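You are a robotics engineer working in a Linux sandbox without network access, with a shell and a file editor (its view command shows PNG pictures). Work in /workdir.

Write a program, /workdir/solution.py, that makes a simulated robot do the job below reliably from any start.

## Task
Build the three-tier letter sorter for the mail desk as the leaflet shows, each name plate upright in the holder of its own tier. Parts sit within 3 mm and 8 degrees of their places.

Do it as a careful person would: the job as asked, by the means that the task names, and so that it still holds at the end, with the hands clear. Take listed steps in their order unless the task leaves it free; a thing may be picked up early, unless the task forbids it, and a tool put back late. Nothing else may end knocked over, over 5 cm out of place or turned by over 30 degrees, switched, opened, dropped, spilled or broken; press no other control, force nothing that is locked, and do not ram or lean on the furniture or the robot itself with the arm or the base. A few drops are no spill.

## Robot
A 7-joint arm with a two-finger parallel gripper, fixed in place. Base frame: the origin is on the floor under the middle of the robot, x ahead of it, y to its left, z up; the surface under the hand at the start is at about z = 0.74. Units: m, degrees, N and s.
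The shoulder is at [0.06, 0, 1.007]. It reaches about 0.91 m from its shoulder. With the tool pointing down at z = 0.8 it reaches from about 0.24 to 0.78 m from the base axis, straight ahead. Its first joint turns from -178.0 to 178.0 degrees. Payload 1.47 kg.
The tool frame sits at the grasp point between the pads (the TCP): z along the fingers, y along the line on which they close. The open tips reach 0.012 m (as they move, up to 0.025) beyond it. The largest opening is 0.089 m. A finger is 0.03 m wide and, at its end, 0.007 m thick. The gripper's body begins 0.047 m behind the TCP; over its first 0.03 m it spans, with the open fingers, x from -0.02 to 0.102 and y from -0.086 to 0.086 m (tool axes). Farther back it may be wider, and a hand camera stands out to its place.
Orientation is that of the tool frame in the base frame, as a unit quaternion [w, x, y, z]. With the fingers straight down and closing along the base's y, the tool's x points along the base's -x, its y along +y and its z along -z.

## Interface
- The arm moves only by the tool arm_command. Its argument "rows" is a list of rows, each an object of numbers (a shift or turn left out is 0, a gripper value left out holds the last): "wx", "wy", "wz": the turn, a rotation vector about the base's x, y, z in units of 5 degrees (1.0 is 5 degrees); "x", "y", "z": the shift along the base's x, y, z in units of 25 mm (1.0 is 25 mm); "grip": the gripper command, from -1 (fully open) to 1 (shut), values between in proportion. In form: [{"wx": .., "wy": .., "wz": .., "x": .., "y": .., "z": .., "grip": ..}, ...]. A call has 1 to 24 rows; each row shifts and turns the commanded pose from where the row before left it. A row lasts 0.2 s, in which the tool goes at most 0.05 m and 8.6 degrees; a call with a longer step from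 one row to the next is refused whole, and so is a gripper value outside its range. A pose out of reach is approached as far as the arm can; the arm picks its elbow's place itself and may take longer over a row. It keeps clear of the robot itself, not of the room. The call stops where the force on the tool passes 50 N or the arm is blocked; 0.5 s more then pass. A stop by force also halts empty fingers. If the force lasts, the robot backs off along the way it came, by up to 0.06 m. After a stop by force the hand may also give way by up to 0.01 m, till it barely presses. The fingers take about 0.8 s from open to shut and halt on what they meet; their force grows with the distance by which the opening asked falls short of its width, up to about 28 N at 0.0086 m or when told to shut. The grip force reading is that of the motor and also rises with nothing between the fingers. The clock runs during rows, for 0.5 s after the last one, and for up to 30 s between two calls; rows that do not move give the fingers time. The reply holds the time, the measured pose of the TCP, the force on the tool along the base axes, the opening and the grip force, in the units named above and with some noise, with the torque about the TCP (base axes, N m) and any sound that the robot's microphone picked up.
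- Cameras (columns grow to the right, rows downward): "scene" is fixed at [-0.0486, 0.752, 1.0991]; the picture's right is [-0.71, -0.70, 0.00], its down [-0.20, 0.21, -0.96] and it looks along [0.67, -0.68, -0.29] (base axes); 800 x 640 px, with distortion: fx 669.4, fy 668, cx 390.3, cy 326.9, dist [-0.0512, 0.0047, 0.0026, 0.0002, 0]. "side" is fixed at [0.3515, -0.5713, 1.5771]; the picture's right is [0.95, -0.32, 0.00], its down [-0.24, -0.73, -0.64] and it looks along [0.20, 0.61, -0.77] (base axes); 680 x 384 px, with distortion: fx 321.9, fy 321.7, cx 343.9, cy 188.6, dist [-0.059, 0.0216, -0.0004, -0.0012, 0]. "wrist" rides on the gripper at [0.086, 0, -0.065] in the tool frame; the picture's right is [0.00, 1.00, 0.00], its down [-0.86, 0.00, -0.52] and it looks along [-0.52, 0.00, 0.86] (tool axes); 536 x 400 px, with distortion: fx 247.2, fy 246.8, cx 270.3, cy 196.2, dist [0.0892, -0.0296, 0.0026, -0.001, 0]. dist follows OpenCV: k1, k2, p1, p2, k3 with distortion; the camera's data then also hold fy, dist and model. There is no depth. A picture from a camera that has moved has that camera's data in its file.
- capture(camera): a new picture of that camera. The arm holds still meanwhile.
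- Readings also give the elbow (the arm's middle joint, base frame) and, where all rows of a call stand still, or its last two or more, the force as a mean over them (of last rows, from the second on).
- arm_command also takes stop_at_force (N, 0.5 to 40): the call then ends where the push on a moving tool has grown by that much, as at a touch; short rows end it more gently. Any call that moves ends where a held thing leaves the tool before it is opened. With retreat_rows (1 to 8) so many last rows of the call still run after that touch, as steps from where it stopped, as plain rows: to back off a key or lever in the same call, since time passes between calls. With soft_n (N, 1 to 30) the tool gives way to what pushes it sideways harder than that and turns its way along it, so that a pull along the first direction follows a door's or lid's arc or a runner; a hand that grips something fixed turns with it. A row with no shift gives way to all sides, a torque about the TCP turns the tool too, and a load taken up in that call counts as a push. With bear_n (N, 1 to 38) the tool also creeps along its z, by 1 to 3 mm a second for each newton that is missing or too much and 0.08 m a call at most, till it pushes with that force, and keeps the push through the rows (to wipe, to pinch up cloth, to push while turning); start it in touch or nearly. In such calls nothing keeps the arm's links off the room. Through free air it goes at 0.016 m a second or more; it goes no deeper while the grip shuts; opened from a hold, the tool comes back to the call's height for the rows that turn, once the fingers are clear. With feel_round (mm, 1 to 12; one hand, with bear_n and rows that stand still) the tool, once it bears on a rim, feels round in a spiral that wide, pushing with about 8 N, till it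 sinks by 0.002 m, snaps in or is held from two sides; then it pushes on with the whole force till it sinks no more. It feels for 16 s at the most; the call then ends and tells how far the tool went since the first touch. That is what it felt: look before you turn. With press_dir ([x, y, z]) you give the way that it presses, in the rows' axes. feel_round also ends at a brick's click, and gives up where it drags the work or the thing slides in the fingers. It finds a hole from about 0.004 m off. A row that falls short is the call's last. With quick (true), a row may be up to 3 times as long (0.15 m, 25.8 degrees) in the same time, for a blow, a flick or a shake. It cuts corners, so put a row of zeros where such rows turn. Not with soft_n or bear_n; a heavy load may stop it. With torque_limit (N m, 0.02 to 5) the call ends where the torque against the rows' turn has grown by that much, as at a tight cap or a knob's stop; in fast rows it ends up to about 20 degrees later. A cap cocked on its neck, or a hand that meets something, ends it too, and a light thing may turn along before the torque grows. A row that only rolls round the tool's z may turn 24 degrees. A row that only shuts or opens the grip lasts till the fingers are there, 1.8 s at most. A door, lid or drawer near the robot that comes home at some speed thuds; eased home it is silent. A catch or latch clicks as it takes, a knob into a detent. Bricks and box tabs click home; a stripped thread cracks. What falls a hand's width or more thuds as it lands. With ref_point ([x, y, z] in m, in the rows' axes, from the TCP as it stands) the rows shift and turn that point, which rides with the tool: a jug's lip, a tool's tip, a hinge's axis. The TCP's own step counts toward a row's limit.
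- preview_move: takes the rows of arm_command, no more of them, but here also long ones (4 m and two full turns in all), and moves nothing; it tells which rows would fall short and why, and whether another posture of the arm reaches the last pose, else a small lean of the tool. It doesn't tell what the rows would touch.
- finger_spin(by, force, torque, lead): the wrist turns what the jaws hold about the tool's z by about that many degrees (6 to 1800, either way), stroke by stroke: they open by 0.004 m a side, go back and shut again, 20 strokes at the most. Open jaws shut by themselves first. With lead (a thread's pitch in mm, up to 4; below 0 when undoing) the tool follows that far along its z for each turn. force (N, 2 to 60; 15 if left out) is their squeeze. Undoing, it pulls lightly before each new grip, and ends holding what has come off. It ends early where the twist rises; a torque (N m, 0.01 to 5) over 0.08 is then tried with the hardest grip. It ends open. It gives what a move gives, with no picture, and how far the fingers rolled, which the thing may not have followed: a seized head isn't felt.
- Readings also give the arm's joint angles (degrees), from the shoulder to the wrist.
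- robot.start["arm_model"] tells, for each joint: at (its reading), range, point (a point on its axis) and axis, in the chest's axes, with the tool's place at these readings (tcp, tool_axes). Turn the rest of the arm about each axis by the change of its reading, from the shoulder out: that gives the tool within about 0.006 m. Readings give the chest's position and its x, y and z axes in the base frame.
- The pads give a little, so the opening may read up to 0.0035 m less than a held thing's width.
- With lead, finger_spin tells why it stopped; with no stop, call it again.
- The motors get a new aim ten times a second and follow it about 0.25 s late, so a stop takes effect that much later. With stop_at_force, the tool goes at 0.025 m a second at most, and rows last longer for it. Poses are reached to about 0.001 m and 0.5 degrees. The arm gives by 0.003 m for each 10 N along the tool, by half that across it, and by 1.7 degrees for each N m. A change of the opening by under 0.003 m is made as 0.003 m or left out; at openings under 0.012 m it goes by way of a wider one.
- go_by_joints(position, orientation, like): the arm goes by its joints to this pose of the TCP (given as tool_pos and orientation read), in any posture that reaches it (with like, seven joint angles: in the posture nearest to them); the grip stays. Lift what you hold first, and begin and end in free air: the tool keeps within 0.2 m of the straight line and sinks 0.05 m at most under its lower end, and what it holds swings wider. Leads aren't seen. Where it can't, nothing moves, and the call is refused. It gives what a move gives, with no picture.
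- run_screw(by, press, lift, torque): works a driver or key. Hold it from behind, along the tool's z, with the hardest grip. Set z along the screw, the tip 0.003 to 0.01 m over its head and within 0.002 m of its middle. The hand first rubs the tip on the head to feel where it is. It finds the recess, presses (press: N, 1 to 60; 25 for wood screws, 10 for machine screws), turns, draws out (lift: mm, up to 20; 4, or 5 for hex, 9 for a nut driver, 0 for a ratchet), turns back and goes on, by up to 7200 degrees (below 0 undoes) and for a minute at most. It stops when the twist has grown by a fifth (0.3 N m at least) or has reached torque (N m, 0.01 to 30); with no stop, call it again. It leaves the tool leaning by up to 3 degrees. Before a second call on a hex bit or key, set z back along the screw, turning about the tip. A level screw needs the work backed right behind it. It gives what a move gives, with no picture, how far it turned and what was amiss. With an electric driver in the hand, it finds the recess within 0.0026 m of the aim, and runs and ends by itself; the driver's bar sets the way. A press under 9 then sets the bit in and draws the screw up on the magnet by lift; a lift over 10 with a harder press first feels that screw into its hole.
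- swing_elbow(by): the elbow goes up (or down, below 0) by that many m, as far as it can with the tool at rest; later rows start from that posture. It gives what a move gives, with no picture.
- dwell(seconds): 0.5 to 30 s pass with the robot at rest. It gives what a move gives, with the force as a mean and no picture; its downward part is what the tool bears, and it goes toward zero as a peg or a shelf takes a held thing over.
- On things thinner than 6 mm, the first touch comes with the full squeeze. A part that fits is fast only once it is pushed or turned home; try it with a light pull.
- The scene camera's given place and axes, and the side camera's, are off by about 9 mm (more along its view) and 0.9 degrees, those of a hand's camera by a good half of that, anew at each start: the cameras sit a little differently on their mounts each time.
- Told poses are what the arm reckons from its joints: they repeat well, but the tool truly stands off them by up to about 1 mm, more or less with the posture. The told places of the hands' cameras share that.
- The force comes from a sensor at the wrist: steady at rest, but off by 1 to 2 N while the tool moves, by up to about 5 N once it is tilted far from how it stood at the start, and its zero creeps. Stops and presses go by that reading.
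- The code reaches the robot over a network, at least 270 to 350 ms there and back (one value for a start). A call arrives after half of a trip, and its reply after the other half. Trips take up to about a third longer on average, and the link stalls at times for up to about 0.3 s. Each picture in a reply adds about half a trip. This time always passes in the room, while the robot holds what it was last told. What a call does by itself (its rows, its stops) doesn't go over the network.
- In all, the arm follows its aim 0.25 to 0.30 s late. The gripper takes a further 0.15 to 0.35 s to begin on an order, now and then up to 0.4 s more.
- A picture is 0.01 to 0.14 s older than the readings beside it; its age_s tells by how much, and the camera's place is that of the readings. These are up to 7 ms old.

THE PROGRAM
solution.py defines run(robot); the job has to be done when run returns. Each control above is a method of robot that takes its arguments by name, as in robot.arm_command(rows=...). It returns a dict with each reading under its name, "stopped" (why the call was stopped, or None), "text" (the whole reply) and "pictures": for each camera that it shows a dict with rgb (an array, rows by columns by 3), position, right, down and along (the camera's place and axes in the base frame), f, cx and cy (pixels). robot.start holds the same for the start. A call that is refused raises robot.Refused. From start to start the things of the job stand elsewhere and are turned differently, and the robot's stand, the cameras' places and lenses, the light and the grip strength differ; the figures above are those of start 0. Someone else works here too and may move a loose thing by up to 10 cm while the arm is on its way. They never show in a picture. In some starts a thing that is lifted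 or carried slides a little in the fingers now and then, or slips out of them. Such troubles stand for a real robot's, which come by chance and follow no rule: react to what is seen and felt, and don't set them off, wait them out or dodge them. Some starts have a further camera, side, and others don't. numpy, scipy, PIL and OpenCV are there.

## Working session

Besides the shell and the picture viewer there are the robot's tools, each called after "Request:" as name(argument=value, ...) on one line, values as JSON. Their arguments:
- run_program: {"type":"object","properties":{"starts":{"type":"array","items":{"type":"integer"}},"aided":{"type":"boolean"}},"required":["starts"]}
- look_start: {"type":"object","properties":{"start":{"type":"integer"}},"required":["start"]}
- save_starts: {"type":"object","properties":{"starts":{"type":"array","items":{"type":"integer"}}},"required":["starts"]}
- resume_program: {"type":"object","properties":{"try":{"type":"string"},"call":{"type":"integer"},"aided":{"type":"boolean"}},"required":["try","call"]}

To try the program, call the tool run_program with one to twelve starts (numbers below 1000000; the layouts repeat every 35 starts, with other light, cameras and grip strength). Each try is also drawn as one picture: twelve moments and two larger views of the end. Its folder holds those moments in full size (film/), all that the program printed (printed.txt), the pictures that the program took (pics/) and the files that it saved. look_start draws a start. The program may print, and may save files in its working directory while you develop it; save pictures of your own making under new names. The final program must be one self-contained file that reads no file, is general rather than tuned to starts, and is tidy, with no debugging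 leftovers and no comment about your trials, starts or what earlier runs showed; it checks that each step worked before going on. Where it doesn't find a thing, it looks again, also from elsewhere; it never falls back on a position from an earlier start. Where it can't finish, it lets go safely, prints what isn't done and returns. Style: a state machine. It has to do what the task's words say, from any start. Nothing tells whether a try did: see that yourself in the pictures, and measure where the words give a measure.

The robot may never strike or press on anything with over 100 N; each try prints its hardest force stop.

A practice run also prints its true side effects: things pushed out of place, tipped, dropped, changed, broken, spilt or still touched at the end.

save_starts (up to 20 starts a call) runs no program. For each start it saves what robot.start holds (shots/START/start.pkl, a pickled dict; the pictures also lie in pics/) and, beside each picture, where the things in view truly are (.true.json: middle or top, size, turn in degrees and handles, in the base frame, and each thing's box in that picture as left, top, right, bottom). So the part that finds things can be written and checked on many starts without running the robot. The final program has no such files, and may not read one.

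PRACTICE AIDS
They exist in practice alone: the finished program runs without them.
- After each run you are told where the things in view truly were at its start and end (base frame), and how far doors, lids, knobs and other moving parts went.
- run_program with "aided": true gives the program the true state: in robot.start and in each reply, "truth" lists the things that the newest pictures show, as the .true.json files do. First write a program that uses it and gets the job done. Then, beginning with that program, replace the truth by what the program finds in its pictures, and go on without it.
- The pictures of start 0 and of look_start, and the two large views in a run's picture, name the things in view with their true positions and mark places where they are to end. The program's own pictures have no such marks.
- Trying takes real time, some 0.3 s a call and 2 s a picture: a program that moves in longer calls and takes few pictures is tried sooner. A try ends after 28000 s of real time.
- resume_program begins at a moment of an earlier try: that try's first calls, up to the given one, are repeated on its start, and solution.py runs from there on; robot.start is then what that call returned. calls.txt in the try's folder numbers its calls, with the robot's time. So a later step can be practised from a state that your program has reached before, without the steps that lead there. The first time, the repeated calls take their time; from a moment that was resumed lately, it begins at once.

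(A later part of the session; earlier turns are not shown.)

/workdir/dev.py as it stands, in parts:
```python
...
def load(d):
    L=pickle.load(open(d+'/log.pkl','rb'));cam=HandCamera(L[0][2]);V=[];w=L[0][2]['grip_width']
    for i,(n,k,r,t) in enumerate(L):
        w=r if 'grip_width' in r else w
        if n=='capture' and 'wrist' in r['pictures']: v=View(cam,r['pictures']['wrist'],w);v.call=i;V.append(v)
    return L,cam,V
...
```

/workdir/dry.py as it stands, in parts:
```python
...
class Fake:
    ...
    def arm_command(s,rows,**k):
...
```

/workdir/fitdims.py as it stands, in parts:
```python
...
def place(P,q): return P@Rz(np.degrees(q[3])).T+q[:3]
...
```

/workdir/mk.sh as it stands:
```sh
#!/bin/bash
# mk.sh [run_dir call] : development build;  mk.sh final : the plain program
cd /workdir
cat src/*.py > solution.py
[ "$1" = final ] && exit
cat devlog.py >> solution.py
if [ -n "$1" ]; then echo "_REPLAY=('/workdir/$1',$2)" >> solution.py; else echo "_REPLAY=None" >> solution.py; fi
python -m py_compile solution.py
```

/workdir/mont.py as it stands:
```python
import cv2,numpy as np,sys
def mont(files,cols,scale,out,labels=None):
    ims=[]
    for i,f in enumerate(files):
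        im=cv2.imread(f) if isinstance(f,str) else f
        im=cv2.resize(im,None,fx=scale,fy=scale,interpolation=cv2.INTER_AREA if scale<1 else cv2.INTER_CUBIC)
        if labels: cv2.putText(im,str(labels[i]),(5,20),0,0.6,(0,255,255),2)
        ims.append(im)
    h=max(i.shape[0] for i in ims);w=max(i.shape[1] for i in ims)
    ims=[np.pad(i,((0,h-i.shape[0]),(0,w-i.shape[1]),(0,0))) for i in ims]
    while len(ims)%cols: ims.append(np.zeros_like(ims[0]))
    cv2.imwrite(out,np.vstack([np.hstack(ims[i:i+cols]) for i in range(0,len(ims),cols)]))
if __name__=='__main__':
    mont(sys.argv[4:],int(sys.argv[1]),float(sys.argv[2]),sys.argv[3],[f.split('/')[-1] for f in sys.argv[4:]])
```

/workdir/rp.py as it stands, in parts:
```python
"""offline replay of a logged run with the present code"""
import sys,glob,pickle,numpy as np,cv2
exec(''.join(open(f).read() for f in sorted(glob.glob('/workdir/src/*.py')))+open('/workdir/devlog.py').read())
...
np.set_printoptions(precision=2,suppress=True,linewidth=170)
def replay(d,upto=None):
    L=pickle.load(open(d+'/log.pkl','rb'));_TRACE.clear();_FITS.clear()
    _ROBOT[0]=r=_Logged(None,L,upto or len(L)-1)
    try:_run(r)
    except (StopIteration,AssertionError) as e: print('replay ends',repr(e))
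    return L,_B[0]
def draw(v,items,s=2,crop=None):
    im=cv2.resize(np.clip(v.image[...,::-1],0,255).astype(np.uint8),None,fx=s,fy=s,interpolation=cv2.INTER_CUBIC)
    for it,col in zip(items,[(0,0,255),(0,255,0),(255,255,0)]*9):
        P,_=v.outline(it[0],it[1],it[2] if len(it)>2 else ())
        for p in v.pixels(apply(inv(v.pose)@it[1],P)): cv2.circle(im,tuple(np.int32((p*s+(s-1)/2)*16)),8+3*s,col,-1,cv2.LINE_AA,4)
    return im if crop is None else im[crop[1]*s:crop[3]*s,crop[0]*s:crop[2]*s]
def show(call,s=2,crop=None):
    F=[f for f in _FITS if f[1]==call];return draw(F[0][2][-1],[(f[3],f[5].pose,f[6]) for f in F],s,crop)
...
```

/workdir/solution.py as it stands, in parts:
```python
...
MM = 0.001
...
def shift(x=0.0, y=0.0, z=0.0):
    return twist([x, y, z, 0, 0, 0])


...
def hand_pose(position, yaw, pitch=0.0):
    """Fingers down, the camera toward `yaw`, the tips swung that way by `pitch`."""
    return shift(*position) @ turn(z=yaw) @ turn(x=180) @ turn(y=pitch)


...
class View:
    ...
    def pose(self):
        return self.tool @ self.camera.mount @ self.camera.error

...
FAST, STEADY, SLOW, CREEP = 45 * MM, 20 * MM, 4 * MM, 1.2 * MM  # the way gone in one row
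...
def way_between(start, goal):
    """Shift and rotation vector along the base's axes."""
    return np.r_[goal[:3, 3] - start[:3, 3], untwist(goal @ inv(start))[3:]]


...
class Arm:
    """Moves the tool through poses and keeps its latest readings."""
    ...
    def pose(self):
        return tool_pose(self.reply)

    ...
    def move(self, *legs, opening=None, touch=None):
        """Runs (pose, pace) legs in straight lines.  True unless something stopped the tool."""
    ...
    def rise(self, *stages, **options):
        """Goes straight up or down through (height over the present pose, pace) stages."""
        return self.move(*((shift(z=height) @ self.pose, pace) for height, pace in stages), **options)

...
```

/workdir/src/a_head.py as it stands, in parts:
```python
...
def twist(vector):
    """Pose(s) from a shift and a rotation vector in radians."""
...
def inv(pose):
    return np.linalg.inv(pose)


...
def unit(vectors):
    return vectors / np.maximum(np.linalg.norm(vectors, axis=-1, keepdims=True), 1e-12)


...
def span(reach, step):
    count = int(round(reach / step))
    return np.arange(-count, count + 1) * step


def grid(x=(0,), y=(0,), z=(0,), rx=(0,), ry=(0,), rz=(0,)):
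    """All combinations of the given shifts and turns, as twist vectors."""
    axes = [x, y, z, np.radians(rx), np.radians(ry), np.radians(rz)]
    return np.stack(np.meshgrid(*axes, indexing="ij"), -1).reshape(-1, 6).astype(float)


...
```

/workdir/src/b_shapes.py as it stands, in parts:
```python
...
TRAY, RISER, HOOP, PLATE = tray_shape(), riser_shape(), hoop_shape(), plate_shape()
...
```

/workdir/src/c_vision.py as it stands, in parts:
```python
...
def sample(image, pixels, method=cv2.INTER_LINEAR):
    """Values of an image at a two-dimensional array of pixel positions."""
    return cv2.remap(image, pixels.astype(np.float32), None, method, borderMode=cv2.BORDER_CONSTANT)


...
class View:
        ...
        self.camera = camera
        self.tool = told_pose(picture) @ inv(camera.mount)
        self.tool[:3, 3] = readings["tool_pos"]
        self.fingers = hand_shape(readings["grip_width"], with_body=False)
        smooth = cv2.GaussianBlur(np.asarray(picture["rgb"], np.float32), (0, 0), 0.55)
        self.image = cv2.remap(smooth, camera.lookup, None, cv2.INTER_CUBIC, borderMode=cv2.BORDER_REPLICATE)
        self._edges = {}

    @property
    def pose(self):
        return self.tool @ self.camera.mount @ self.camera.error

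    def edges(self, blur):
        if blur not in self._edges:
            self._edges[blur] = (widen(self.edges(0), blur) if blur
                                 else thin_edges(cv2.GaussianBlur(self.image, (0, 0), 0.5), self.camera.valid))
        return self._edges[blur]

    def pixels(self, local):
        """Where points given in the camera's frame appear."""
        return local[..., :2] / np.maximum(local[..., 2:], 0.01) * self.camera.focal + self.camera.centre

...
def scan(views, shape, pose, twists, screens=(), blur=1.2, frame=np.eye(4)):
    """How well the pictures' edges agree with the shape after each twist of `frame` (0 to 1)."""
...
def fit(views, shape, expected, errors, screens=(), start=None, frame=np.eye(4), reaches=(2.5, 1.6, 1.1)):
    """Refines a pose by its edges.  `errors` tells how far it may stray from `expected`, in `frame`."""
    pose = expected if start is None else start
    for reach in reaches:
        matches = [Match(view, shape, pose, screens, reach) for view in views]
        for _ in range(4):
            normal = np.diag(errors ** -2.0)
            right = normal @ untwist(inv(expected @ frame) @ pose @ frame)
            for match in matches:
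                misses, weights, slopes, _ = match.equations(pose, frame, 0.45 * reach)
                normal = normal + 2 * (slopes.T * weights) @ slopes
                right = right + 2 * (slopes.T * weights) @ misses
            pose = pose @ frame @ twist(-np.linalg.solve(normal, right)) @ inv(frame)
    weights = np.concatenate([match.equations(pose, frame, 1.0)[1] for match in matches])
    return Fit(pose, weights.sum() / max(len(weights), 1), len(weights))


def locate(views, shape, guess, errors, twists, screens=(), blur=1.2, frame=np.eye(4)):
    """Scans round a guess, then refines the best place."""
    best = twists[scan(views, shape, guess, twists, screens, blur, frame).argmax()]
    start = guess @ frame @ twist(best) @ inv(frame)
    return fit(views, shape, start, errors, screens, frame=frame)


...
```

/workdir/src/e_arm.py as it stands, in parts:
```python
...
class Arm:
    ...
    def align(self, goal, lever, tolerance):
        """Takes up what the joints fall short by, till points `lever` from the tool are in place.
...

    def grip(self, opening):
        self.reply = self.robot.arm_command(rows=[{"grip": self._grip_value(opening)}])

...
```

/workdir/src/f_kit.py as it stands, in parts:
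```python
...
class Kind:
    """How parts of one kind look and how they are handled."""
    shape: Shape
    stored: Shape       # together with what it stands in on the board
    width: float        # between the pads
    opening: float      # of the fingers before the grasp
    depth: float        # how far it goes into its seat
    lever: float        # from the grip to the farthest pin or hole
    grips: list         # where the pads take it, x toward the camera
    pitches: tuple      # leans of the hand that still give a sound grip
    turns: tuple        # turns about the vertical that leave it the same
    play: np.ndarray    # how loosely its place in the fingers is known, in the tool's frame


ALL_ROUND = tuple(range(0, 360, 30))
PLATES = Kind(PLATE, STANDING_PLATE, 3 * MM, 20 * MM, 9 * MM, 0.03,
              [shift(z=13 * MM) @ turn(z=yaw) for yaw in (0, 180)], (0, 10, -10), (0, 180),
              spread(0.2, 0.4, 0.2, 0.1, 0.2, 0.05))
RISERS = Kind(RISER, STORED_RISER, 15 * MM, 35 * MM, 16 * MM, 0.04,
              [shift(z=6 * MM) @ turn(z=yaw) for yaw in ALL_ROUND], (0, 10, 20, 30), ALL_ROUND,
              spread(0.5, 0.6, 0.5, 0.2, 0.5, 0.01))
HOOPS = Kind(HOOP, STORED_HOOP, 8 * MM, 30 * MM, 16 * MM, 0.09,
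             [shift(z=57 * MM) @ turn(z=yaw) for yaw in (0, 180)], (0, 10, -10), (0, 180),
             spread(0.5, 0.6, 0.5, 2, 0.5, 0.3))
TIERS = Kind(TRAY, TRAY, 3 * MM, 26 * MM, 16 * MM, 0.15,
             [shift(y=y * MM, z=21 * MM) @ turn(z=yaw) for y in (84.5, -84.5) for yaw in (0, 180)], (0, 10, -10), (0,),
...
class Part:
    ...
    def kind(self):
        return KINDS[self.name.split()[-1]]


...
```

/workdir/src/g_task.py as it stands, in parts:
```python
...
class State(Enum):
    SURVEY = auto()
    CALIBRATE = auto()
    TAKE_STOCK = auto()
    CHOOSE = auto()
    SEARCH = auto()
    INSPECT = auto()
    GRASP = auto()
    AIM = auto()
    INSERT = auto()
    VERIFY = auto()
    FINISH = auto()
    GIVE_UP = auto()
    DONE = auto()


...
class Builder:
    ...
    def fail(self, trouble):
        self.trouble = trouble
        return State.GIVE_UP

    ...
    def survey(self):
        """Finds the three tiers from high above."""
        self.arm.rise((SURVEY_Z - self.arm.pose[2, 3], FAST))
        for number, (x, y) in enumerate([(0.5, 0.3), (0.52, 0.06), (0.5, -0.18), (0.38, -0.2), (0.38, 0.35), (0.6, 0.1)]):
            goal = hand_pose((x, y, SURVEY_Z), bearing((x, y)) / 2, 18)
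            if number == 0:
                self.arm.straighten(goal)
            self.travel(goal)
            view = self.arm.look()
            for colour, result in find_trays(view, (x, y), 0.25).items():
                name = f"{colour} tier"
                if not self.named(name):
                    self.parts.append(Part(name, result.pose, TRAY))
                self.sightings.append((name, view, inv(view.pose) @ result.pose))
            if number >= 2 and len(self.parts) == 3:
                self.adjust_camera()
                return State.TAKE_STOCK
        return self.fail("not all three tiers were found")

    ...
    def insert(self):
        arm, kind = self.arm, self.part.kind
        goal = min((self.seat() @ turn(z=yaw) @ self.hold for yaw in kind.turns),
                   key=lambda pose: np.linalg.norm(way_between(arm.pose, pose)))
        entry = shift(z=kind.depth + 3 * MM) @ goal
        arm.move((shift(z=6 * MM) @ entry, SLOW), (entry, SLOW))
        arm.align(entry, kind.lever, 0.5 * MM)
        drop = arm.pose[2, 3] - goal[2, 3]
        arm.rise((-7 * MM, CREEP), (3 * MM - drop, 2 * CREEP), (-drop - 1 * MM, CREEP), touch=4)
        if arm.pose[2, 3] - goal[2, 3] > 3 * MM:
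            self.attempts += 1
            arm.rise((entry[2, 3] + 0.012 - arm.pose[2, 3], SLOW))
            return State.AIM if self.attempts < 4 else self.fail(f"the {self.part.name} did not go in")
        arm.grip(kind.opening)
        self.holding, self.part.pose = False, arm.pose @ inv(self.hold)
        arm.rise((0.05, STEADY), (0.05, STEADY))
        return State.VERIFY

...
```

```bash
cd /workdir; cat > exp_head.py <<'E'

import pickle
def setup(robot,d):
    L=pickle.load(open(f'/workdir/runs/{d}/log.pkl','rb'))
    class R:
        start=L[0][2]
        def __getattr__(s,n): return getattr(robot,n)
    a=Arm(R());a.reply=robot.start;return a
def say(a,tag,ref): print(tag,'t',a.reply['t'],np.round((a.pose-ref)[:3,3]*1e3,1),'ang',np.round(np.degrees(way_between(ref,a.pose)[3:]),1),'F',a.reply['ft_force'],(a.reply['stopped'] or '')[:230])
E
cat src/[a-f]*.py exp_head.py > solution.py; cat >> solution.py <<'E'
def run(robot):
    a=setup(robot,'010_start39');ref=hand_pose((0.5918,-0.0900,0.8200),-60)
    for off,mode in ((0.5,'push'),(1.5,'push'),(1.5,'soft'),(-1.5,'soft'),(1.5,'feel'),(-3,'feel'),(1,'bear')):
        e=shift(off*MM,0,0.019)@ref
        a.move((e,SLOW),(e,SLOW));say(a,f'{off} {mode} entry',ref)
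        if mode=='push': a.rise((-7*MM,CREEP),(-0.017,2*CREEP),touch=10)
        if mode=='soft': a.reply=robot.arm_command(rows=[{'z':-1.2/25}]*15,soft_n=1.5,stop_at_force=12)
        if mode=='feel': a.rise((-2*MM,CREEP));a.reply=robot.arm_command(rows=[{'z':0}]*3,bear_n=8,feel_round=4)
        if mode=='bear': a.rise((-2*MM,CREEP));a.reply=robot.arm_command(rows=[{'z':0}]*12,bear_n=8,soft_n=1.5)
        say(a,'   ->',ref)
        if mode=='feel': print(a.reply['text'][:300].split('\nt:')[0])
        a.rise((ref[2,3]+0.021-a.pose[2,3],SLOW))
        if mode in('push','feel'):
            T=[t for t in robot.capture(camera='wrist')['truth'] if 'black' in t['name'] or ('riser' in t['name'] and t['centre'][1]<0 and t['centre'][1]>-.2)];print('    ',[(t['centre'],t['yaw'],t['tilt']) for t in T])
E
```

```text
(no output)
```

Request:
resume_program(try="010_start39", call=56, aided=true)

```text
start 39: the program ran to its end; ended at 200 s after 28 calls; force stops 0; side effects: sorter riser1 is still touched; picture: runs/011_start39/film.png
truly, at the start (base frame, m): black letter tier middle [0.502, 0.004, 0.76], turned -90.0 degrees; blue letter tier middle [0.477, 0.264, 0.768], turned -90.0 degrees; tier riser middle [0.405, 0.438, 0.786], turned -90.0 degrees; tier riser middle [0.46, 0.438, 0.786], turned -90.0 degrees; tier riser middle [0.515, 0.438, 0.786], turned -90.0 degrees; tier riser middle [0.57, 0.438, 0.786], turned -90.0 degrees; carrying hoop middle [0.308, 0.26, 0.781], turned 0.0 degrees; red name plate middle [0.308, 0.428, 0.763], turned -90.0 degrees; yellow name plate middle [0.353, 0.428, 0.763], turned -90.0 degrees; white letter tier middle [0.463, -0.253, 0.768], turned 179.0 degrees; tier riser middle [0.415, -0.412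, 0.786], turned -86.0 degrees; tier riser middle [0.47, -0.408, 0.786], turned -86.0 degrees; tier riser middle [0.524, -0.404, 0.786], turned -86.0 degrees; tier riser middle [0.579, -0.4, 0.786], turned -86.0 degrees; carrying hoop middle [0.305, -0.241, 0.781], turned 4.0 degrees; green name plate middle [0.334, -0.407, 0.763], turned -86.0 degrees
truly, at the end (base frame, m): black letter tier middle [0.503, 0.005, 0.76], turned -93.0 degrees; blue letter tier middle [0.477, 0.264, 0.768], turned -90.0 degrees; tier riser middle [0.597, 0.094, 0.8], turned -58.0 degrees; tier riser middle [0.592, -0.091, 0.818], turned -179.0 degrees; tier riser middle [0.515, 0.438, 0.786], turned -90.0 degrees; tier riser middle [0.57, 0.438, 0.786], turned -90.0 degrees; carrying hoop middle [0.308, 0.26, 0.781], turned 0.0 degrees; red name plate middle [0.382, 0.012, 0.759], turned -93.0 degrees; yellow name plate middle [0.353, 0.428, 0.763], turned -90.0 degrees; white letter tier middle [0.463, -0.253, 0.768], turned 179.0 degrees; tier riser middle [0.415, -0.412, 0.786], turned -86.0 degrees; tier riser middle [0.47, -0.408, 0.786], turned -86.0 degrees; tier riser middle [0.524, -0.404, 0.786], turned -86.0 degrees; tier riser middle [0.579, -0.4, 0.786], turned -86.0 degrees; carrying hoop middle [0.305, -0.241, 0.781], turned 4.0 degrees; green name plate middle [0.334, -0.407, 0.763], turned -86.0 degrees
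19.4] ang [ 0.3 -0.2 -0.3] F [0.0, 0.0, 0.0] 
   -> t 138.9 [ 0.7  0.  12.8] ang [ 0.3 -0.2 -0.3] F [-0.1, 0.3, 0.5] stopped in row 10: the force on the tool changed by as much as was asked; the commanded pose now lies on the row's line, as far along as the tool got
     [([0.502, 0.004, 0.76], -90.0, 0), ([0.593, -0.09, 0.821], 180.0, 0)]
1.5 push entry t 142.1 [ 1.5 -0.1 19.1] ang [-0.3  0.   0.3] F [0.1, -0.1, -0.4] 
   -> t 144.8 [ 1.7 -0.2 13.6] ang [-0.1  0.1  0.3] F [-0.7, -0.1, 0.7] stopped in row 9: the force on the tool changed by as much as was asked; the commanded pose now lies on the row's line, as far along as the tool got
     [([0.502, 0.004, 0.76], -90.0, 0), ([0.594, -0.091, 0.821], -180.0, 0)]
1.5 soft entry t 147.7 [ 1.8  0.1 19.1] ang [ 0.3 -0.2 -0.3] F [0.3, -0.1, -0.3] 
   -> t 150.9 [ 1.5  0.2 13.2] ang [ 0.3 -0.  -0.3] F [-1.0, 0.2, 0.4] stopped in row 12: the force on the tool changed by as much as was asked; the commanded pose now lies on the row's line, as far along as the tool got
-1.5 soft entry t 153.5 [-1.5 -0.2 19.2] ang [ 0.3 -0.2 -0.3] F [0.3, 0.0, -0.2] 
   -> t 157.3 [-1.8 -0.3  0.8] ang [ 0.3 -0.2 -0.3] F [0.3, 0.2, -0.5] 
1.5 feel entry t 160.6 [ 1.2 -0.1 18.9] ang [-0.3  0.   0.3] F [-0.4, -0.3, -0.1] 
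   -> t 166.9 [-1.8  1.1 -0.7] ang [0.  0.3 0.2] F [0.2, -0.3, 1.2] stopped in row 3: it sank and bears again, or is held from two sides; the commanded pose is now the measured one
t: 166.9
tool_pos: [0.59, -0.0889, 0.8193]
orientation: [0.001, 0.867, -0.499, -0.002]
ft_force: [0.2, -0.3, 1.2]
mean force: [-1.69, 0.05, 5.58]
wrist_torque: [-0.01, -0.03, 0.0]
grip_width: 0.0149
gripper_force: 27.9
joint angles: [17.5, 26.9, -29.4, 110.9, 17.6, 46.9, 38.4]
elbow: [0.233, 0.0281,
     [([0.5, 0.004, 0.76], -90.0, 0), ([0.59, -0.09, 0.822], -180.0, 0)]
-3 feel entry t 170.6 [-2.7  0.4 18.6] ang [-0.1  0.3  0.2] F [0.0, 0.0, -0.6] 
   -> t 190.2 [-1.9  0.2 -2.3] ang [ 0.1 -0.2 -0.7] F [-0.5, 4.2, 6.9] 
t: 190.2
tool_pos: [0.5899, -0.0898, 0.8177]
orientation: [-0.002, 0.863, -0.505, 0.001]
ft_force: [-0.5, 4.2, 6.9]
mean force: [-0.92, -0.19, 7.09]
wrist_torque: [0.08, 0.02, 0.0]
grip_width: 0.0149
gripper_force: 27.4
joint angles: [16.4, 26.5, -28.3, 111.5, 17.4, 45.9, 39.1]
elbow: [0.232, 0.0252
     [([0.503, 0.005, 0.76], -93.0, 0), ([0.589, -0.093, 0.819], -180.0, 0)]
1 bear entry t 194.2 [ 1.   0.2 17.7] ang [-0.2  0.4  0.3] F [-0.3, -0.2, -0.4] 
   -> t 198.6 [ 1.3 -0.1 13.8] ang [-0.   0.4  0.4] F [-0.5, 0.2, 7.5]
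```

```bash
cd /workdir; cat >> exp_head.py <<'E'
def wobble(a,z0,z1,r,dz,per,touch):
    P=a.pose;n=int(abs(z1-z0)/dz);legs=[]
    for i in range(1,n+1):
        k=r*min(1,i/2,(n-i)/2)
        legs.append((shift(k*np.cos(2*np.pi*i/per),k*np.sin(2*np.pi*i/per),z0+(z1-z0)*i/n-P[2,3])@P,SLOW))
    return a.move(*legs,touch=touch)
def trials(robot,a,ref,depth,chamfer,todo):
    for ox,oy,mode in todo:
        e=shift(ox*MM,oy*MM,depth+0.002)@ref
        a.move((e,SLOW),(e,SLOW));o=np.round((a.pose-ref)[:2,3]*1e3,1);t0=a.reply['t'];z=ref[2,3]+depth
        if mode=='feel':
            a.rise((-2*MM-chamfer-1.5*MM,CREEP),touch=3)
            if a.reply['stopped']: a.reply=robot.arm_command(rows=[{'z':0}]*3,bear_n=5,feel_round=2)
            else: mode='free'
        else:
            wobble(a,z,z-chamfer-2*MM,mode*MM,0.3*MM,6,8)
        st=(a.reply['stopped'] or '')[8:50]
        print(o,mode,'->',np.round((a.pose-ref)[:3,3]*1e3-[0,0,depth*1e3],1),a.reply['ft_force'],round(a.reply['t']-t0,1),st)
        if a.pose[2,3]<z-chamfer-0.5*MM: ref[:2,3]=a.pose[:2,3]
        a.rise((z+0.004-a.pose[2,3],SLOW))
    print([(t['centre'],t['yaw'],t['tilt']) for t in robot.capture(camera='wrist')['truth'] if 'black' in t['name']])
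E
cat src/[a-f]*.py exp_head.py > solution.py; cat >> solution.py <<'E'
def run(robot):
    a=setup(robot,'010_start39');ref=hand_pose((0.5916,-0.0900,0.8200),-60)
    trials(robot,a,ref,0.016,0.004,[(.7,0,.8),(1.5,0,.8),(0,1.5,.8),(-1,-1,.8),(0,-1.5,1.2),(2,0,1.2),(-2,0,1.2),(1,0,'feel'),(0,1.5,'feel'),(-1.5,0,'feel'),(0,-2,'feel')])
E
```

```text
(no output)
```

Request:
resume_program(try="010_start39", call=56, aided=true)

```text
start 39: the program ran to its end; ended at 222 s after 36 calls; force stops 0; side effects: sorter riser1 is still touched; picture: runs/012_start39/film.png
truly, at the start (base frame, m): black letter tier middle [0.502, 0.004, 0.76], turned -90.0 degrees; blue letter tier middle [0.477, 0.264, 0.768], turned -90.0 degrees; tier riser middle [0.405, 0.438, 0.786], turned -90.0 degrees; tier riser middle [0.46, 0.438, 0.786], turned -90.0 degrees; tier riser middle [0.515, 0.438, 0.786], turned -90.0 degrees; tier riser middle [0.57, 0.438, 0.786], turned -90.0 degrees; carrying hoop middle [0.308, 0.26, 0.781], turned 0.0 degrees; red name plate middle [0.308, 0.428, 0.763], turned -90.0 degrees; yellow name plate middle [0.353, 0.428, 0.763], turned -90.0 degrees; white letter tier middle [0.463, -0.253, 0.768], turned 179.0 degrees; tier riser middle [0.415, -0.412, 0.786], turned -86.0 degrees; tier riser middle [0.47, -0.408, 0.786], turned -86.0 degrees; tier riser middle [0.524, -0.404, 0.786], turned -86.0 degrees; tier riser middle [0.579, -0.4, 0.786], turned -86.0 degrees; carrying hoop middle [0.305, -0.241, 0.781], turned 4.0 degrees; green name plate middle [0.334, -0.407, 0.763], turned -86.0 degrees
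truly, at the end (base frame, m): black letter tier middle [0.502, 0.002, 0.76], turned -90.0 degrees; blue letter tier middle [0.477, 0.264, 0.768], turned -90.0 degrees; tier riser middle [0.592, 0.097, 0.8], turned -60.0 degrees; tier riser middle [0.593, -0.093, 0.821], turned 179.0 degrees; tier riser middle [0.515, 0.438, 0.786], turned -90.0 degrees; tier riser middle [0.57, 0.438, 0.786], turned -90.0 degrees; carrying hoop middle [0.308, 0.26, 0.781], turned 0.0 degrees; red name plate middle [0.381, 0.002, 0.759], turned -90.0 degrees; yellow name plate middle [0.353, 0.428, 0.763], turned -90.0 degrees; white letter tier middle [0.463, -0.253, 0.768], turned 179.0 degrees; tier riser middle [0.415, -0.412, 0.786], turned -86.0 degrees; tier riser middle [0.47, -0.408, 0.786], turned -86.0 degrees; tier riser middle [0.524, -0.404, 0.786], turned -86.0 degrees; tier riser middle [0.579, -0.4, 0.786], turned -86.0 degrees; carrying hoop middle [0.305, -0.241, 0.781], turned 4.0 degrees; green name plate middle [0.334, -0.407, 0.763], turned -86.0 degrees
[ 0.5 -0.6] 0.8 -> [ 0.7  0.6 -3.9] [-3.1, 1.0, 5.0] 4.8 
[ 1.2 -0.9] 0.8 -> [ 1.5  0.1 -3.1] [-2.4, 0.3, 3.6] 4.9 in row 20: the force on the tool changed b
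[-0.5  1. ] 0.8 -> [-0.7  1.1 -5.6] [0.5, 0.1, -0.3] 4.8 
[-0.1 -1.1] 0.8 -> [-0.1 -0.7 -6. ] [1.0, 0.1, -0.2] 4.8 
[ 0.5 -2.1] 1.2 -> [-0.1 -0.8 -6.1] [0.3, 0.9, -0.2] 4.8 
[1.8 0.2] 1.2 -> [ 1.5  0.4 -6.4] [-0.1, -0.2, -0.2] 4.8 
[-2.9  0.4] 1.2 -> [-1.1 -0.1 -3.8] [3.1, -1.4, 2.7] 4.9 
[ 0.5 -0.7] feel -> [ -0.1  -0.3 -16.6] [-0.8, 0.0, 0.5] 10.0 in row 3: it sank and bears again, or is h
[-0.1  1. ] free -> [ 0.3  0.6 -3.9] [0.3, -0.9, 2.1] 2.3 
[-1.6  0.6] free -> [-0.5  0.5 -3.9] [0.5, 0.2, 2.7] 2.2 
[ 0.3 -1.9] feel -> [  0.9  -1.4 -16.5] [0.5, 0.8, 0.7] 9.0 in row 3: it sank and bears again, or is h
[([0.502, 0.002, 0.76], -90.0, 0)]
```

```bash
cd /workdir; cat src/[a-f]*.py exp_head.py > solution.py; cat >> solution.py <<'E'
def run(robot):
    a=setup(robot,'010_start38');ref=hand_pose((0.3980,0.0560,0.7857),90.5)
    trials(robot,a,ref,0.009,0.002,[(0,0,.8),(1,0,.8),(0,1,.8),(-1,-1,.8),(0,-1.5,1.2),(1.5,0,1.2),(-1.5,0,1.2),(1,0,'feel'),(0,1.5,'feel'),(-1.5,0,'feel'),(0,-2,'feel')])
E
```

```text
(no output)
```

Request:
resume_program(try="010_start38", call=30, aided=true)

```text
start 38: the program ran to its end; ended at 180 s after 38 calls; force stops 0; side effects: sorter plate0 is still touched; picture: runs/013_start38/film.png
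truly, at the start (base frame, m): black letter tier middle [0.518, 0.057, 0.76], turned -90.0 degrees; blue letter tier middle [0.527, 0.314, 0.768], turned -90.0 degrees; tier riser middle [0.455, 0.488, 0.786], turned -90.0 degrees; tier riser middle [0.51, 0.488, 0.786], turned -90.0 degrees; tier riser middle [0.565, 0.488, 0.786], turned -90.0 degrees; tier riser middle [0.62, 0.488, 0.786], turned -90.0 degrees; carrying hoop middle [0.358, 0.31, 0.781], turned 0.0 degrees; red name plate middle [0.358, 0.478, 0.763], turned -90.0 degrees; yellow name plate middle [0.403, 0.478, 0.763], turned -90.0 degrees; white letter tier middle [0.527, -0.174, 0.768], turned -90.0 degrees; tier riser middle [0.455, -0.348, 0.786], turned -90.0 degrees; tier riser middle [0.51, -0.348, 0.786], turned -90.0 degrees; tier riser middle [0.565, -0.348, 0.786], turned -90.0 degrees; tier riser middle [0.62, -0.348, 0.786], turned -90.0 degrees; carrying hoop middle [0.358, -0.17, 0.781], turned 0.0 degrees; green name plate middle [0.375, -0.338, 0.763], turned -90.0 degrees
truly, at the end (base frame, m): black letter tier middle [0.512, 0.055, 0.76], turned -90.0 degrees; blue letter tier middle [0.527, 0.314, 0.768], turned -90.0 degrees; tier riser middle [0.455, 0.488, 0.786], turned -90.0 degrees; tier riser middle [0.51, 0.488, 0.786], turned -90.0 degrees; tier riser middle [0.565, 0.488, 0.786], turned -90.0 degrees; tier riser middle [0.62, 0.488, 0.786], turned -90.0 degrees; carrying hoop middle [0.358, 0.31, 0.781], turned 0.0 degrees; red name plate middle [0.392, 0.056, 0.772], turned -91.0 degrees; yellow name plate middle [0.403, 0.478, 0.763], turned -90.0 degrees; white letter tier middle [0.527, -0.174, 0.768], turned -90.0 degrees; tier riser middle [0.455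, -0.348, 0.786], turned -90.0 degrees; tier riser middle [0.51, -0.348, 0.786], turned -90.0 degrees; tier riser middle [0.565, -0.348, 0.786], turned -90.0 degrees; tier riser middle [0.62, -0.348, 0.786], turned -90.0 degrees; carrying hoop middle [0.358, -0.17, 0.781], turned 0.0 degrees; green name plate middle [0.375, -0.338, 0.763], turned -90.0 degrees
[ 0.8 -0.7] 0.8 -> [ 0.8 -0.4 -4.1] [-0.1, 0.1, -0.1] 3.4 
[0.9 0.3] 0.8 -> [ 0.8  0.  -3.7] [-0.5, -0.3, -0.1] 3.5 
[0.1 1.3] 0.8 -> [-0.1  0.7 -4.1] [-0.7, 0.0, 0.2] 3.5 
[-0.9 -0.6] 0.8 -> [-0.5 -1.  -3.3] [0.1, 0.0, 0.1] 3.5 
[-0.5 -1.5] 1.2 -> [ 0.5 -1.1 -4.3] [-0.5, -0.1, 0.1] 3.5 
[ 1.3 -0.3] 1.2 -> [ 1.   0.1 -3.4] [-0.1, -0.1, 0.0] 3.5 
[-1.2 -0.4] 1.2 -> [-1.  -0.2 -3.7] [0.4, -0.1, 0.1] 3.6 
[0.7 0.6] feel -> [ 0.4 -0.1 -9.2] [0.2, 0.4, 0.8] 5.0 in row 3: it sank and bears again, or is h
[0.4 1.6] feel -> [-0.5  1.  -9.3] [-0.4, -0.3, 0.8] 5.9 in row 3: it sank and bears again, or is h
[-1.1 -0.4] feel -> [-6.2  2.5 -9.5] [-2.7, -1.0, 6.9] 20.2 
[-0.4 -1.4] feel -> [-1.1 -2.3 -9.4] [0.3, 0.1, 0.6] 7.1 in row 3: it sank and bears again, or is h
[([0.512, 0.055, 0.76], -90.0, 0)]
```

```bash
cd /workdir; python - <<'E'
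from rp import *
replay('runs/010_start38')
ims=[show(c,5,(170,0,330,290)) for c in (29,38)]
v=[f for f in _FITS if f[1]==38][0][2][0];im=draw(v,[],5,(170,0,330,290));ims.append(np.clip((im/255.)**.6*300,0,255).astype(np.uint8))
mont(ims,3,0.8,'v/a.png')
E
```

```text
Stopped: the red plate did not go in. Not done: red plate onto the black tier and all that follows it.Traceback (most recent call last):
  File "<stdin>", line 4, in <module>
NameError: name '_FITS' is not defined
```

View /workdir/v/a.png

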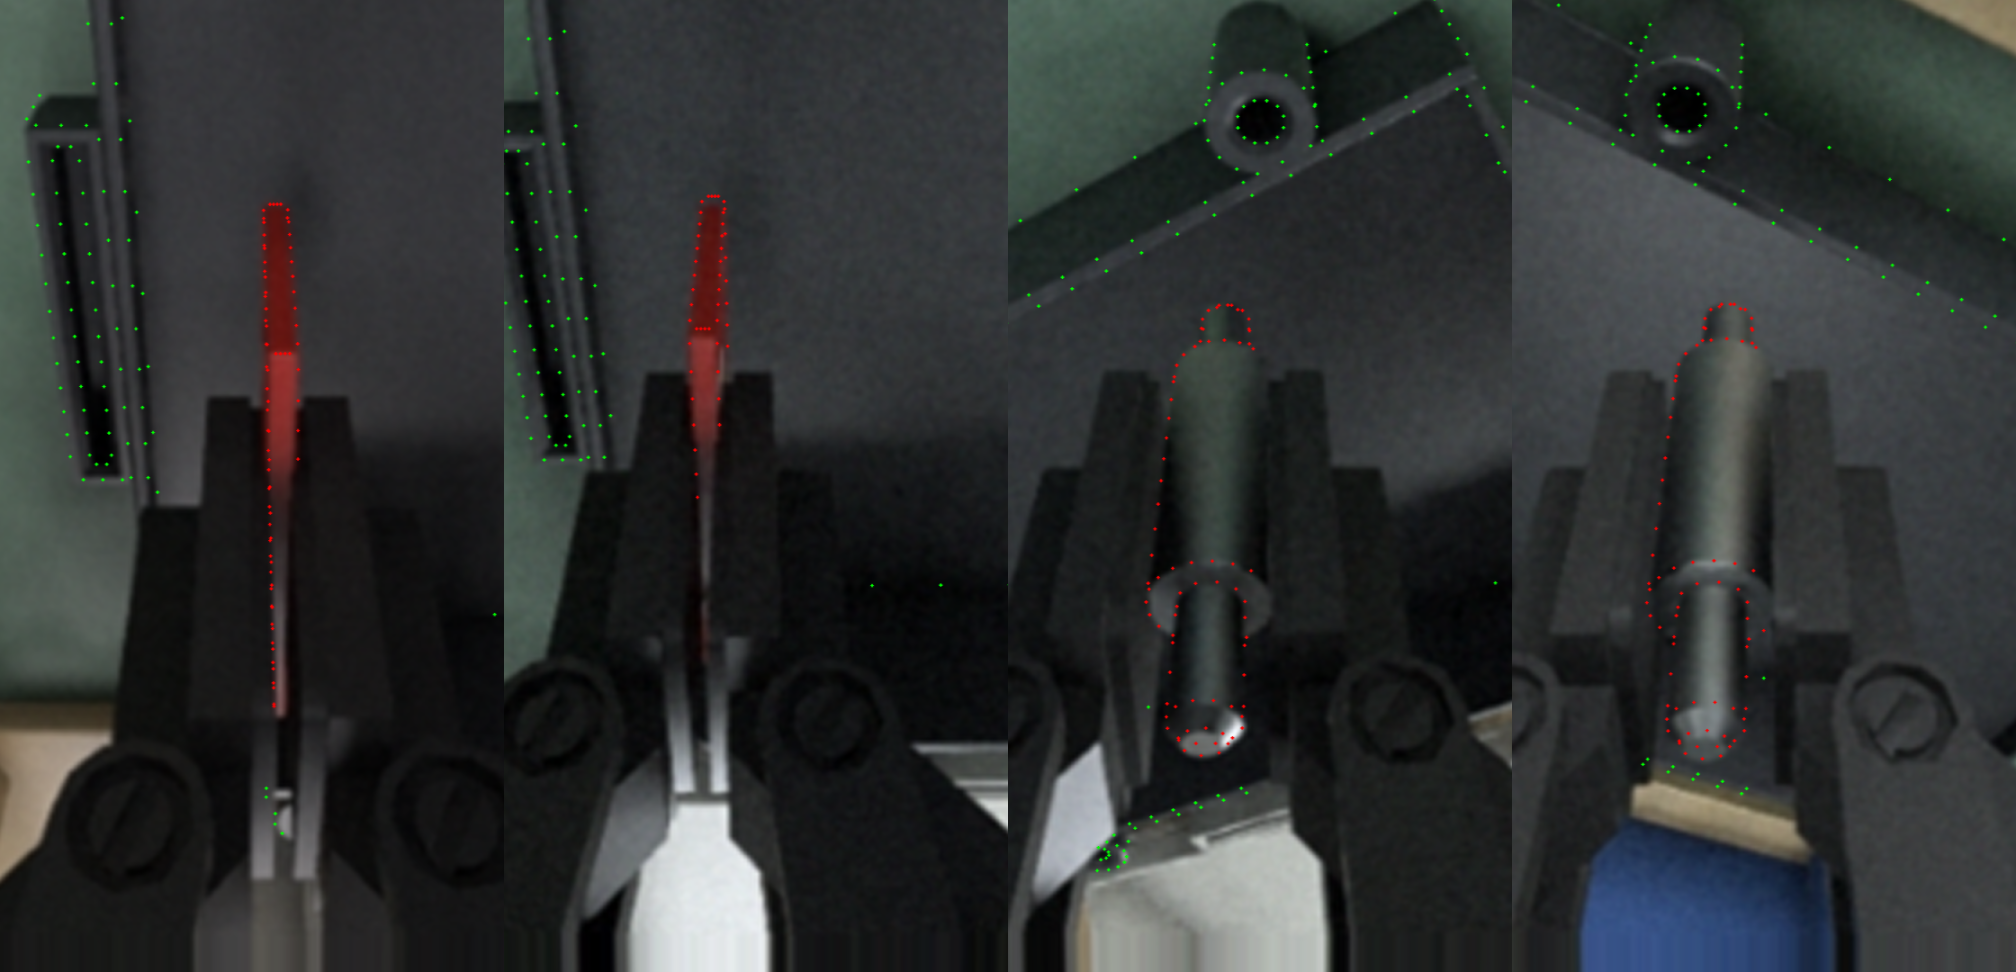

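```bash
cd /workdir; sed -i 's/^def replay/FITS=_FITS;TRACE=_TRACE;U=_U\ndef replay/; s/    try:_run(r)/    try:\n        with contextlib.redirect_stdout(io.StringIO()): _run(r)/; s/^import sys,glob/import io,contextlib,sys,glob/' rp.py; python - <<'E' && echo ok
from rp import *
replay('runs/010_start38')
ims=[show(c,5,(170,0,330,270)) for c in (29,38)]
v=[f for f in FITS if f[1]==38][0][2][0];im=draw(v,[],5,(170,0,330,270));ims.append(np.clip((im/255.)**.6*300,0,255).astype(np.uint8))
mont(ims,3,0.7,'v/b.png')
E
```

```text
ok
```

View /workdir/v/b.png

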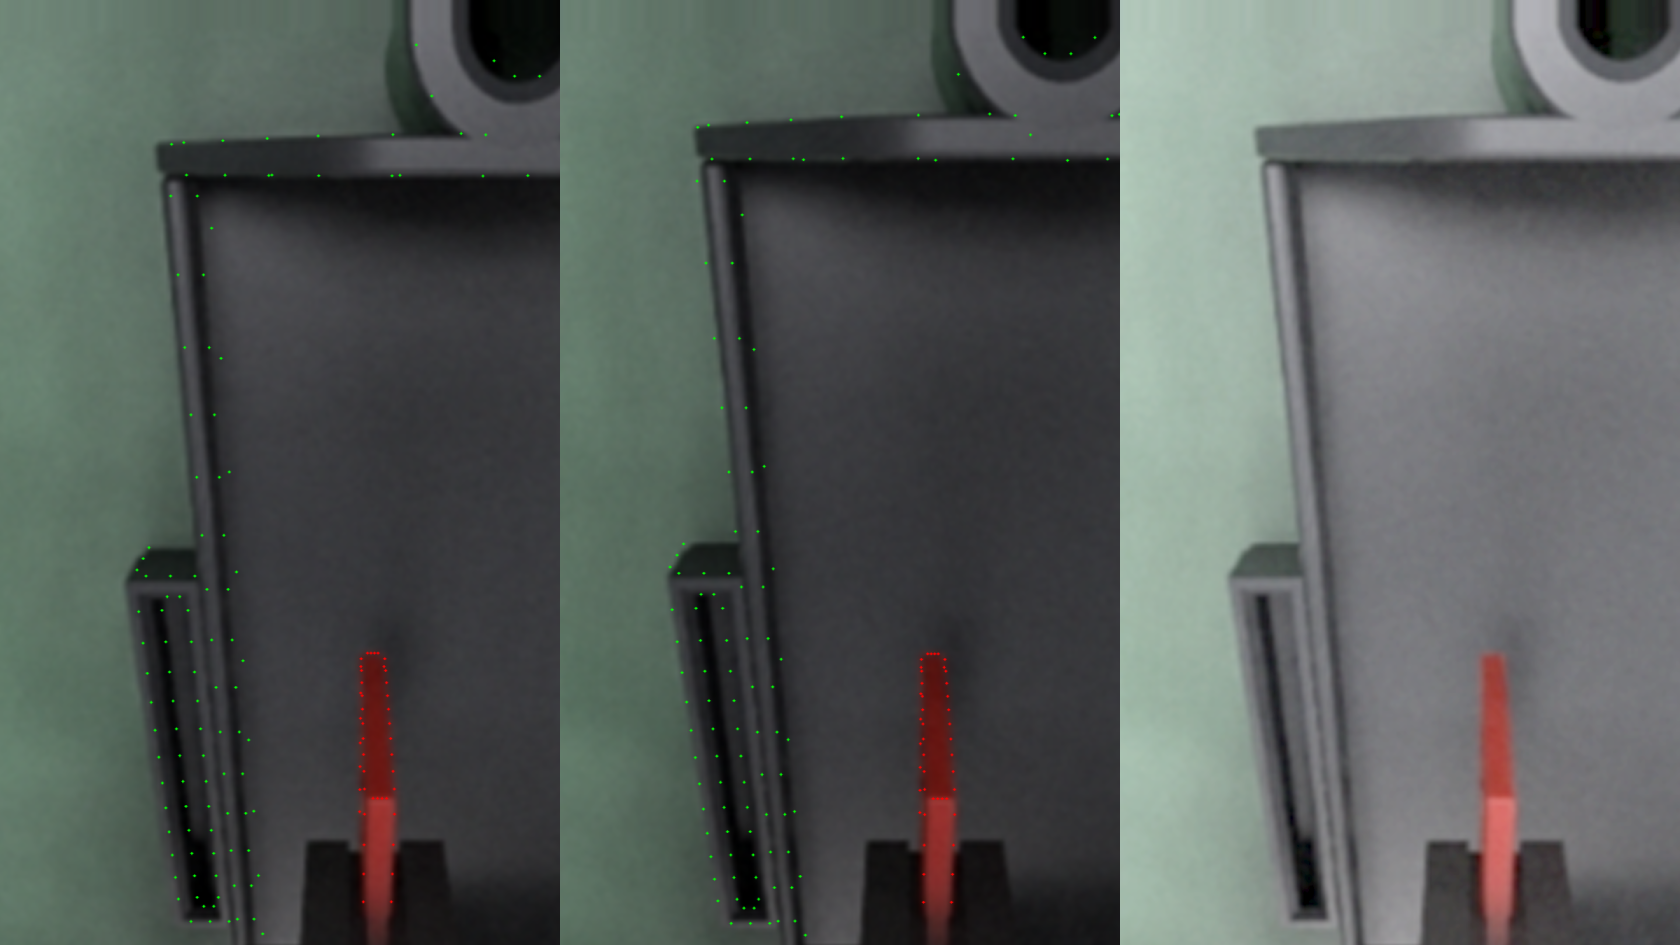

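```bash
cd /workdir; python - <<'E'
import rp
from rp import *
def mk(c1,c2):
    def thin_edges(image, valid):
        gx, gy = (cv2.Sobel(image, cv2.CV_32F, *order, scale=1 / 8) for order in ((1, 0), (0, 1)))
        cos2, sin2 = (gx * gx - gy * gy).sum(2), (2 * gx * gy).sum(2)
        power = np.hypot(cos2, sin2) + 1e-6
        angle = 0.5 * np.arctan2(sin2, cos2)
        here = np.dstack(np.meshgrid(np.arange(image.shape[1]), np.arange(image.shape[0])))
        across = np.dstack([np.cos(angle), np.sin(angle)])
        crest = (power >= sample(power, here + across)) & (power >= sample(power, here - across))
        return (np.dstack([cos2, sin2]) * (crest * valid *(.5/ (power + c1)+.5/(power+c2)))[..., None]).astype(np.float32)
    return thin_edges
replay('runs/010_start38');F=[f for f in FITS if f[0]=='refit' and f[1] in(29,38,44,49)];good=F[1][5].pose
xs=span(.003,.0005)
for c in((25,25),(25,400),(100,900)):
    rp.thin_edges=mk(*c)
    for f in F[:3]:
        v=f[2][0];v._edges={}
        T=grid(xs,span(.002,.0005),rz=span(.5,.25));print(c,scan([v],TRAY,good,T,f[6]).reshape(len(xs),-1).max(1))
E
```

```text
(25, 25) [0.4  0.42 0.45 0.45 0.44 0.48 0.53 0.54 0.53 0.53 0.48 0.44 0.43]
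(25, 25) [0.37 0.39 0.42 0.42 0.41 0.44 0.49 0.49 0.49 0.49 0.45 0.42 0.41]
(25, 25) [0.41 0.42 0.44 0.45 0.44 0.47 0.53 0.54 0.54 0.53 0.49 0.46 0.44]
(25, 400) [0.32 0.34 0.36 0.36 0.35 0.38 0.42 0.43 0.43 0.42 0.38 0.35 0.34]
(25, 400) [0.29 0.31 0.33 0.33 0.32 0.35 0.39 0.39 0.38 0.37 0.35 0.33 0.32]
(25, 400) [0.32 0.34 0.36 0.36 0.35 0.38 0.43 0.44 0.43 0.42 0.39 0.36 0.35]
(100, 900) [0.25 0.27 0.28 0.28 0.28 0.3  0.33 0.34 0.34 0.33 0.3  0.28 0.26]
(100, 900) [0.22 0.24 0.26 0.26 0.25 0.27 0.3  0.3  0.29 0.29 0.27 0.25 0.24]
(100, 900) [0.25 0.27 0.28 0.29 0.28 0.3  0.34 0.35 0.34 0.33 0.31 0.29 0.28]
```

```bash
cd /workdir; python - <<'E'
p='src/c_vision.py';s=open(p).read()
s=s.replace('''    """Scans round a guess, then refines the best place."""
    best = twists[scan(views, shape, guess, twists, screens, blur, frame).argmax()]
    start = guess @ frame @ twist(best) @ inv(frame)
    return fit(views, shape, start, errors, screens, frame=frame)
''','''    """Refines a guess, or the best place of a scan round it where that fits clearly better."""
    best = twists[scan(views, shape, guess, twists, screens, blur, frame).argmax()]
    near, far = (fit(views, shape, start, errors, screens, frame=frame)
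                 for start in (guess, guess @ frame @ twist(best) @ inv(frame)))
    return far if far.support > near.support + 0.04 else near
''')
open(p,'w').write(s)
p='src/e_arm.py';s=open(p).read()
s=s.replace('''    def grip(self, opening):''','''    def wobble(self, drop, radius, touch):
        """Goes down in small circles, which lets a pin slide over a chamfer where it would stick."""
        count = max(12, int(drop / (0.3 * MM)))
        legs = []
        for row in range(1, count + 1):
            swing, angle = radius * min(1, row / 2, (count - row) / 2), row * np.pi / 3
            legs.append((shift(swing * np.cos(angle), swing * np.sin(angle), -drop * row / count) @ self.pose, SLOW))
        return self.move(*legs, touch=touch)

    def grip(self, opening):''')
s=s.replace("for _ in range(4):\n            way = way_between(self.pose, goal)","for _ in range(3):\n            way = way_between(self.pose, goal)")
s=s.replace('''    @property
    def opening(self):''','''    @property
    def height(self):
        return self.reply["tool_pos"][2]

    @property
    def opening(self):''')
open(p,'w').write(s)
p='src/f_kit.py';s=open(p).read()
s=s.replace("    lever: float ","    chamfer: float      # how far it goes in before it is guided\n    lever: float ")
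s=s.replace("9 * MM, 0.03,","9 * MM, 2 * MM, 0.03,").replace("16 * MM, 0.04,","16 * MM, 4 * MM, 0.04,").replace("16 * MM, 0.09,","16 * MM, 4 * MM, 0.09,").replace("16 * MM, 0.15,","16 * MM, 4 * MM, 0.12,")
open(p,'w').write(s)
p='src/g_task.py';s=open(p).read()
i=s.index("        entry = shift(z=kind.depth + 3 * MM) @ goal");j=s.index("        self.holding, self.part.pose = False")
s=s[:i]+'''        entry = shift(z=kind.depth + 2 * MM) @ goal
        arm.move((shift(z=6 * MM) @ entry, 2 * SLOW), (entry, SLOW), (entry, SLOW))
        arm.align(entry, kind.lever, 0.7 * MM)
        bottom, unloaded = goal[2, 3], arm.force
        guided = bottom + kind.depth - kind.chamfer
        for radius in (0.8 * MM, 1.2 * MM, 1.2 * MM, 1.6 * MM):
            arm.wobble(min(max(arm.height - guided + 2 * MM, 3 * MM), arm.height - bottom), radius, touch=10)
            if arm.height < guided - MM:
                drop = arm.height - bottom
                arm.rise((min(0, 2 * MM - drop), 2 * CREEP), (-drop - MM, CREEP), touch=6)
                if arm.height < bottom + 2 * MM:
                    return State.RELEASE
            push = (arm.force - unloaded) * (1, 1, 0)
            nudge = 0.7 * MM * unit(push) * (np.linalg.norm(push) > 0.8)
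            arm.move((shift(*nudge) @ shift(z=2.5 * MM) @ arm.pose, SLOW))
        self.attempts += 1
        arm.rise((entry[2, 3] + 0.012 - arm.height, SLOW))
        return State.AIM if self.attempts < 3 else self.fail(f"the {self.part.name} did not go in")

    def release(self):
        arm = self.arm
        arm.grip(self.part.kind.opening)
'''+s[j:]
s=s.replace("    INSERT = auto()\n","    INSERT = auto()\n    RELEASE = auto()\n").replace("self.arm.pose[2, 3]","self.arm.height")
open(p,'w').write(s)
E
python dry.py 3; ./mk.sh
```

```text
3 16 t435 cpu3 r41 w81 rp:90>90 rr:-0>60 rr:30>-60 rr:30/10>30 rr:30/20>-0 bt:0>0 yp:90>90 rr:-0>30 rr:-30>-30 rr:-30>30 rr:-30>0 wt:0>0 gp:-90>90 hh:-90>0 hh:90>-0
```

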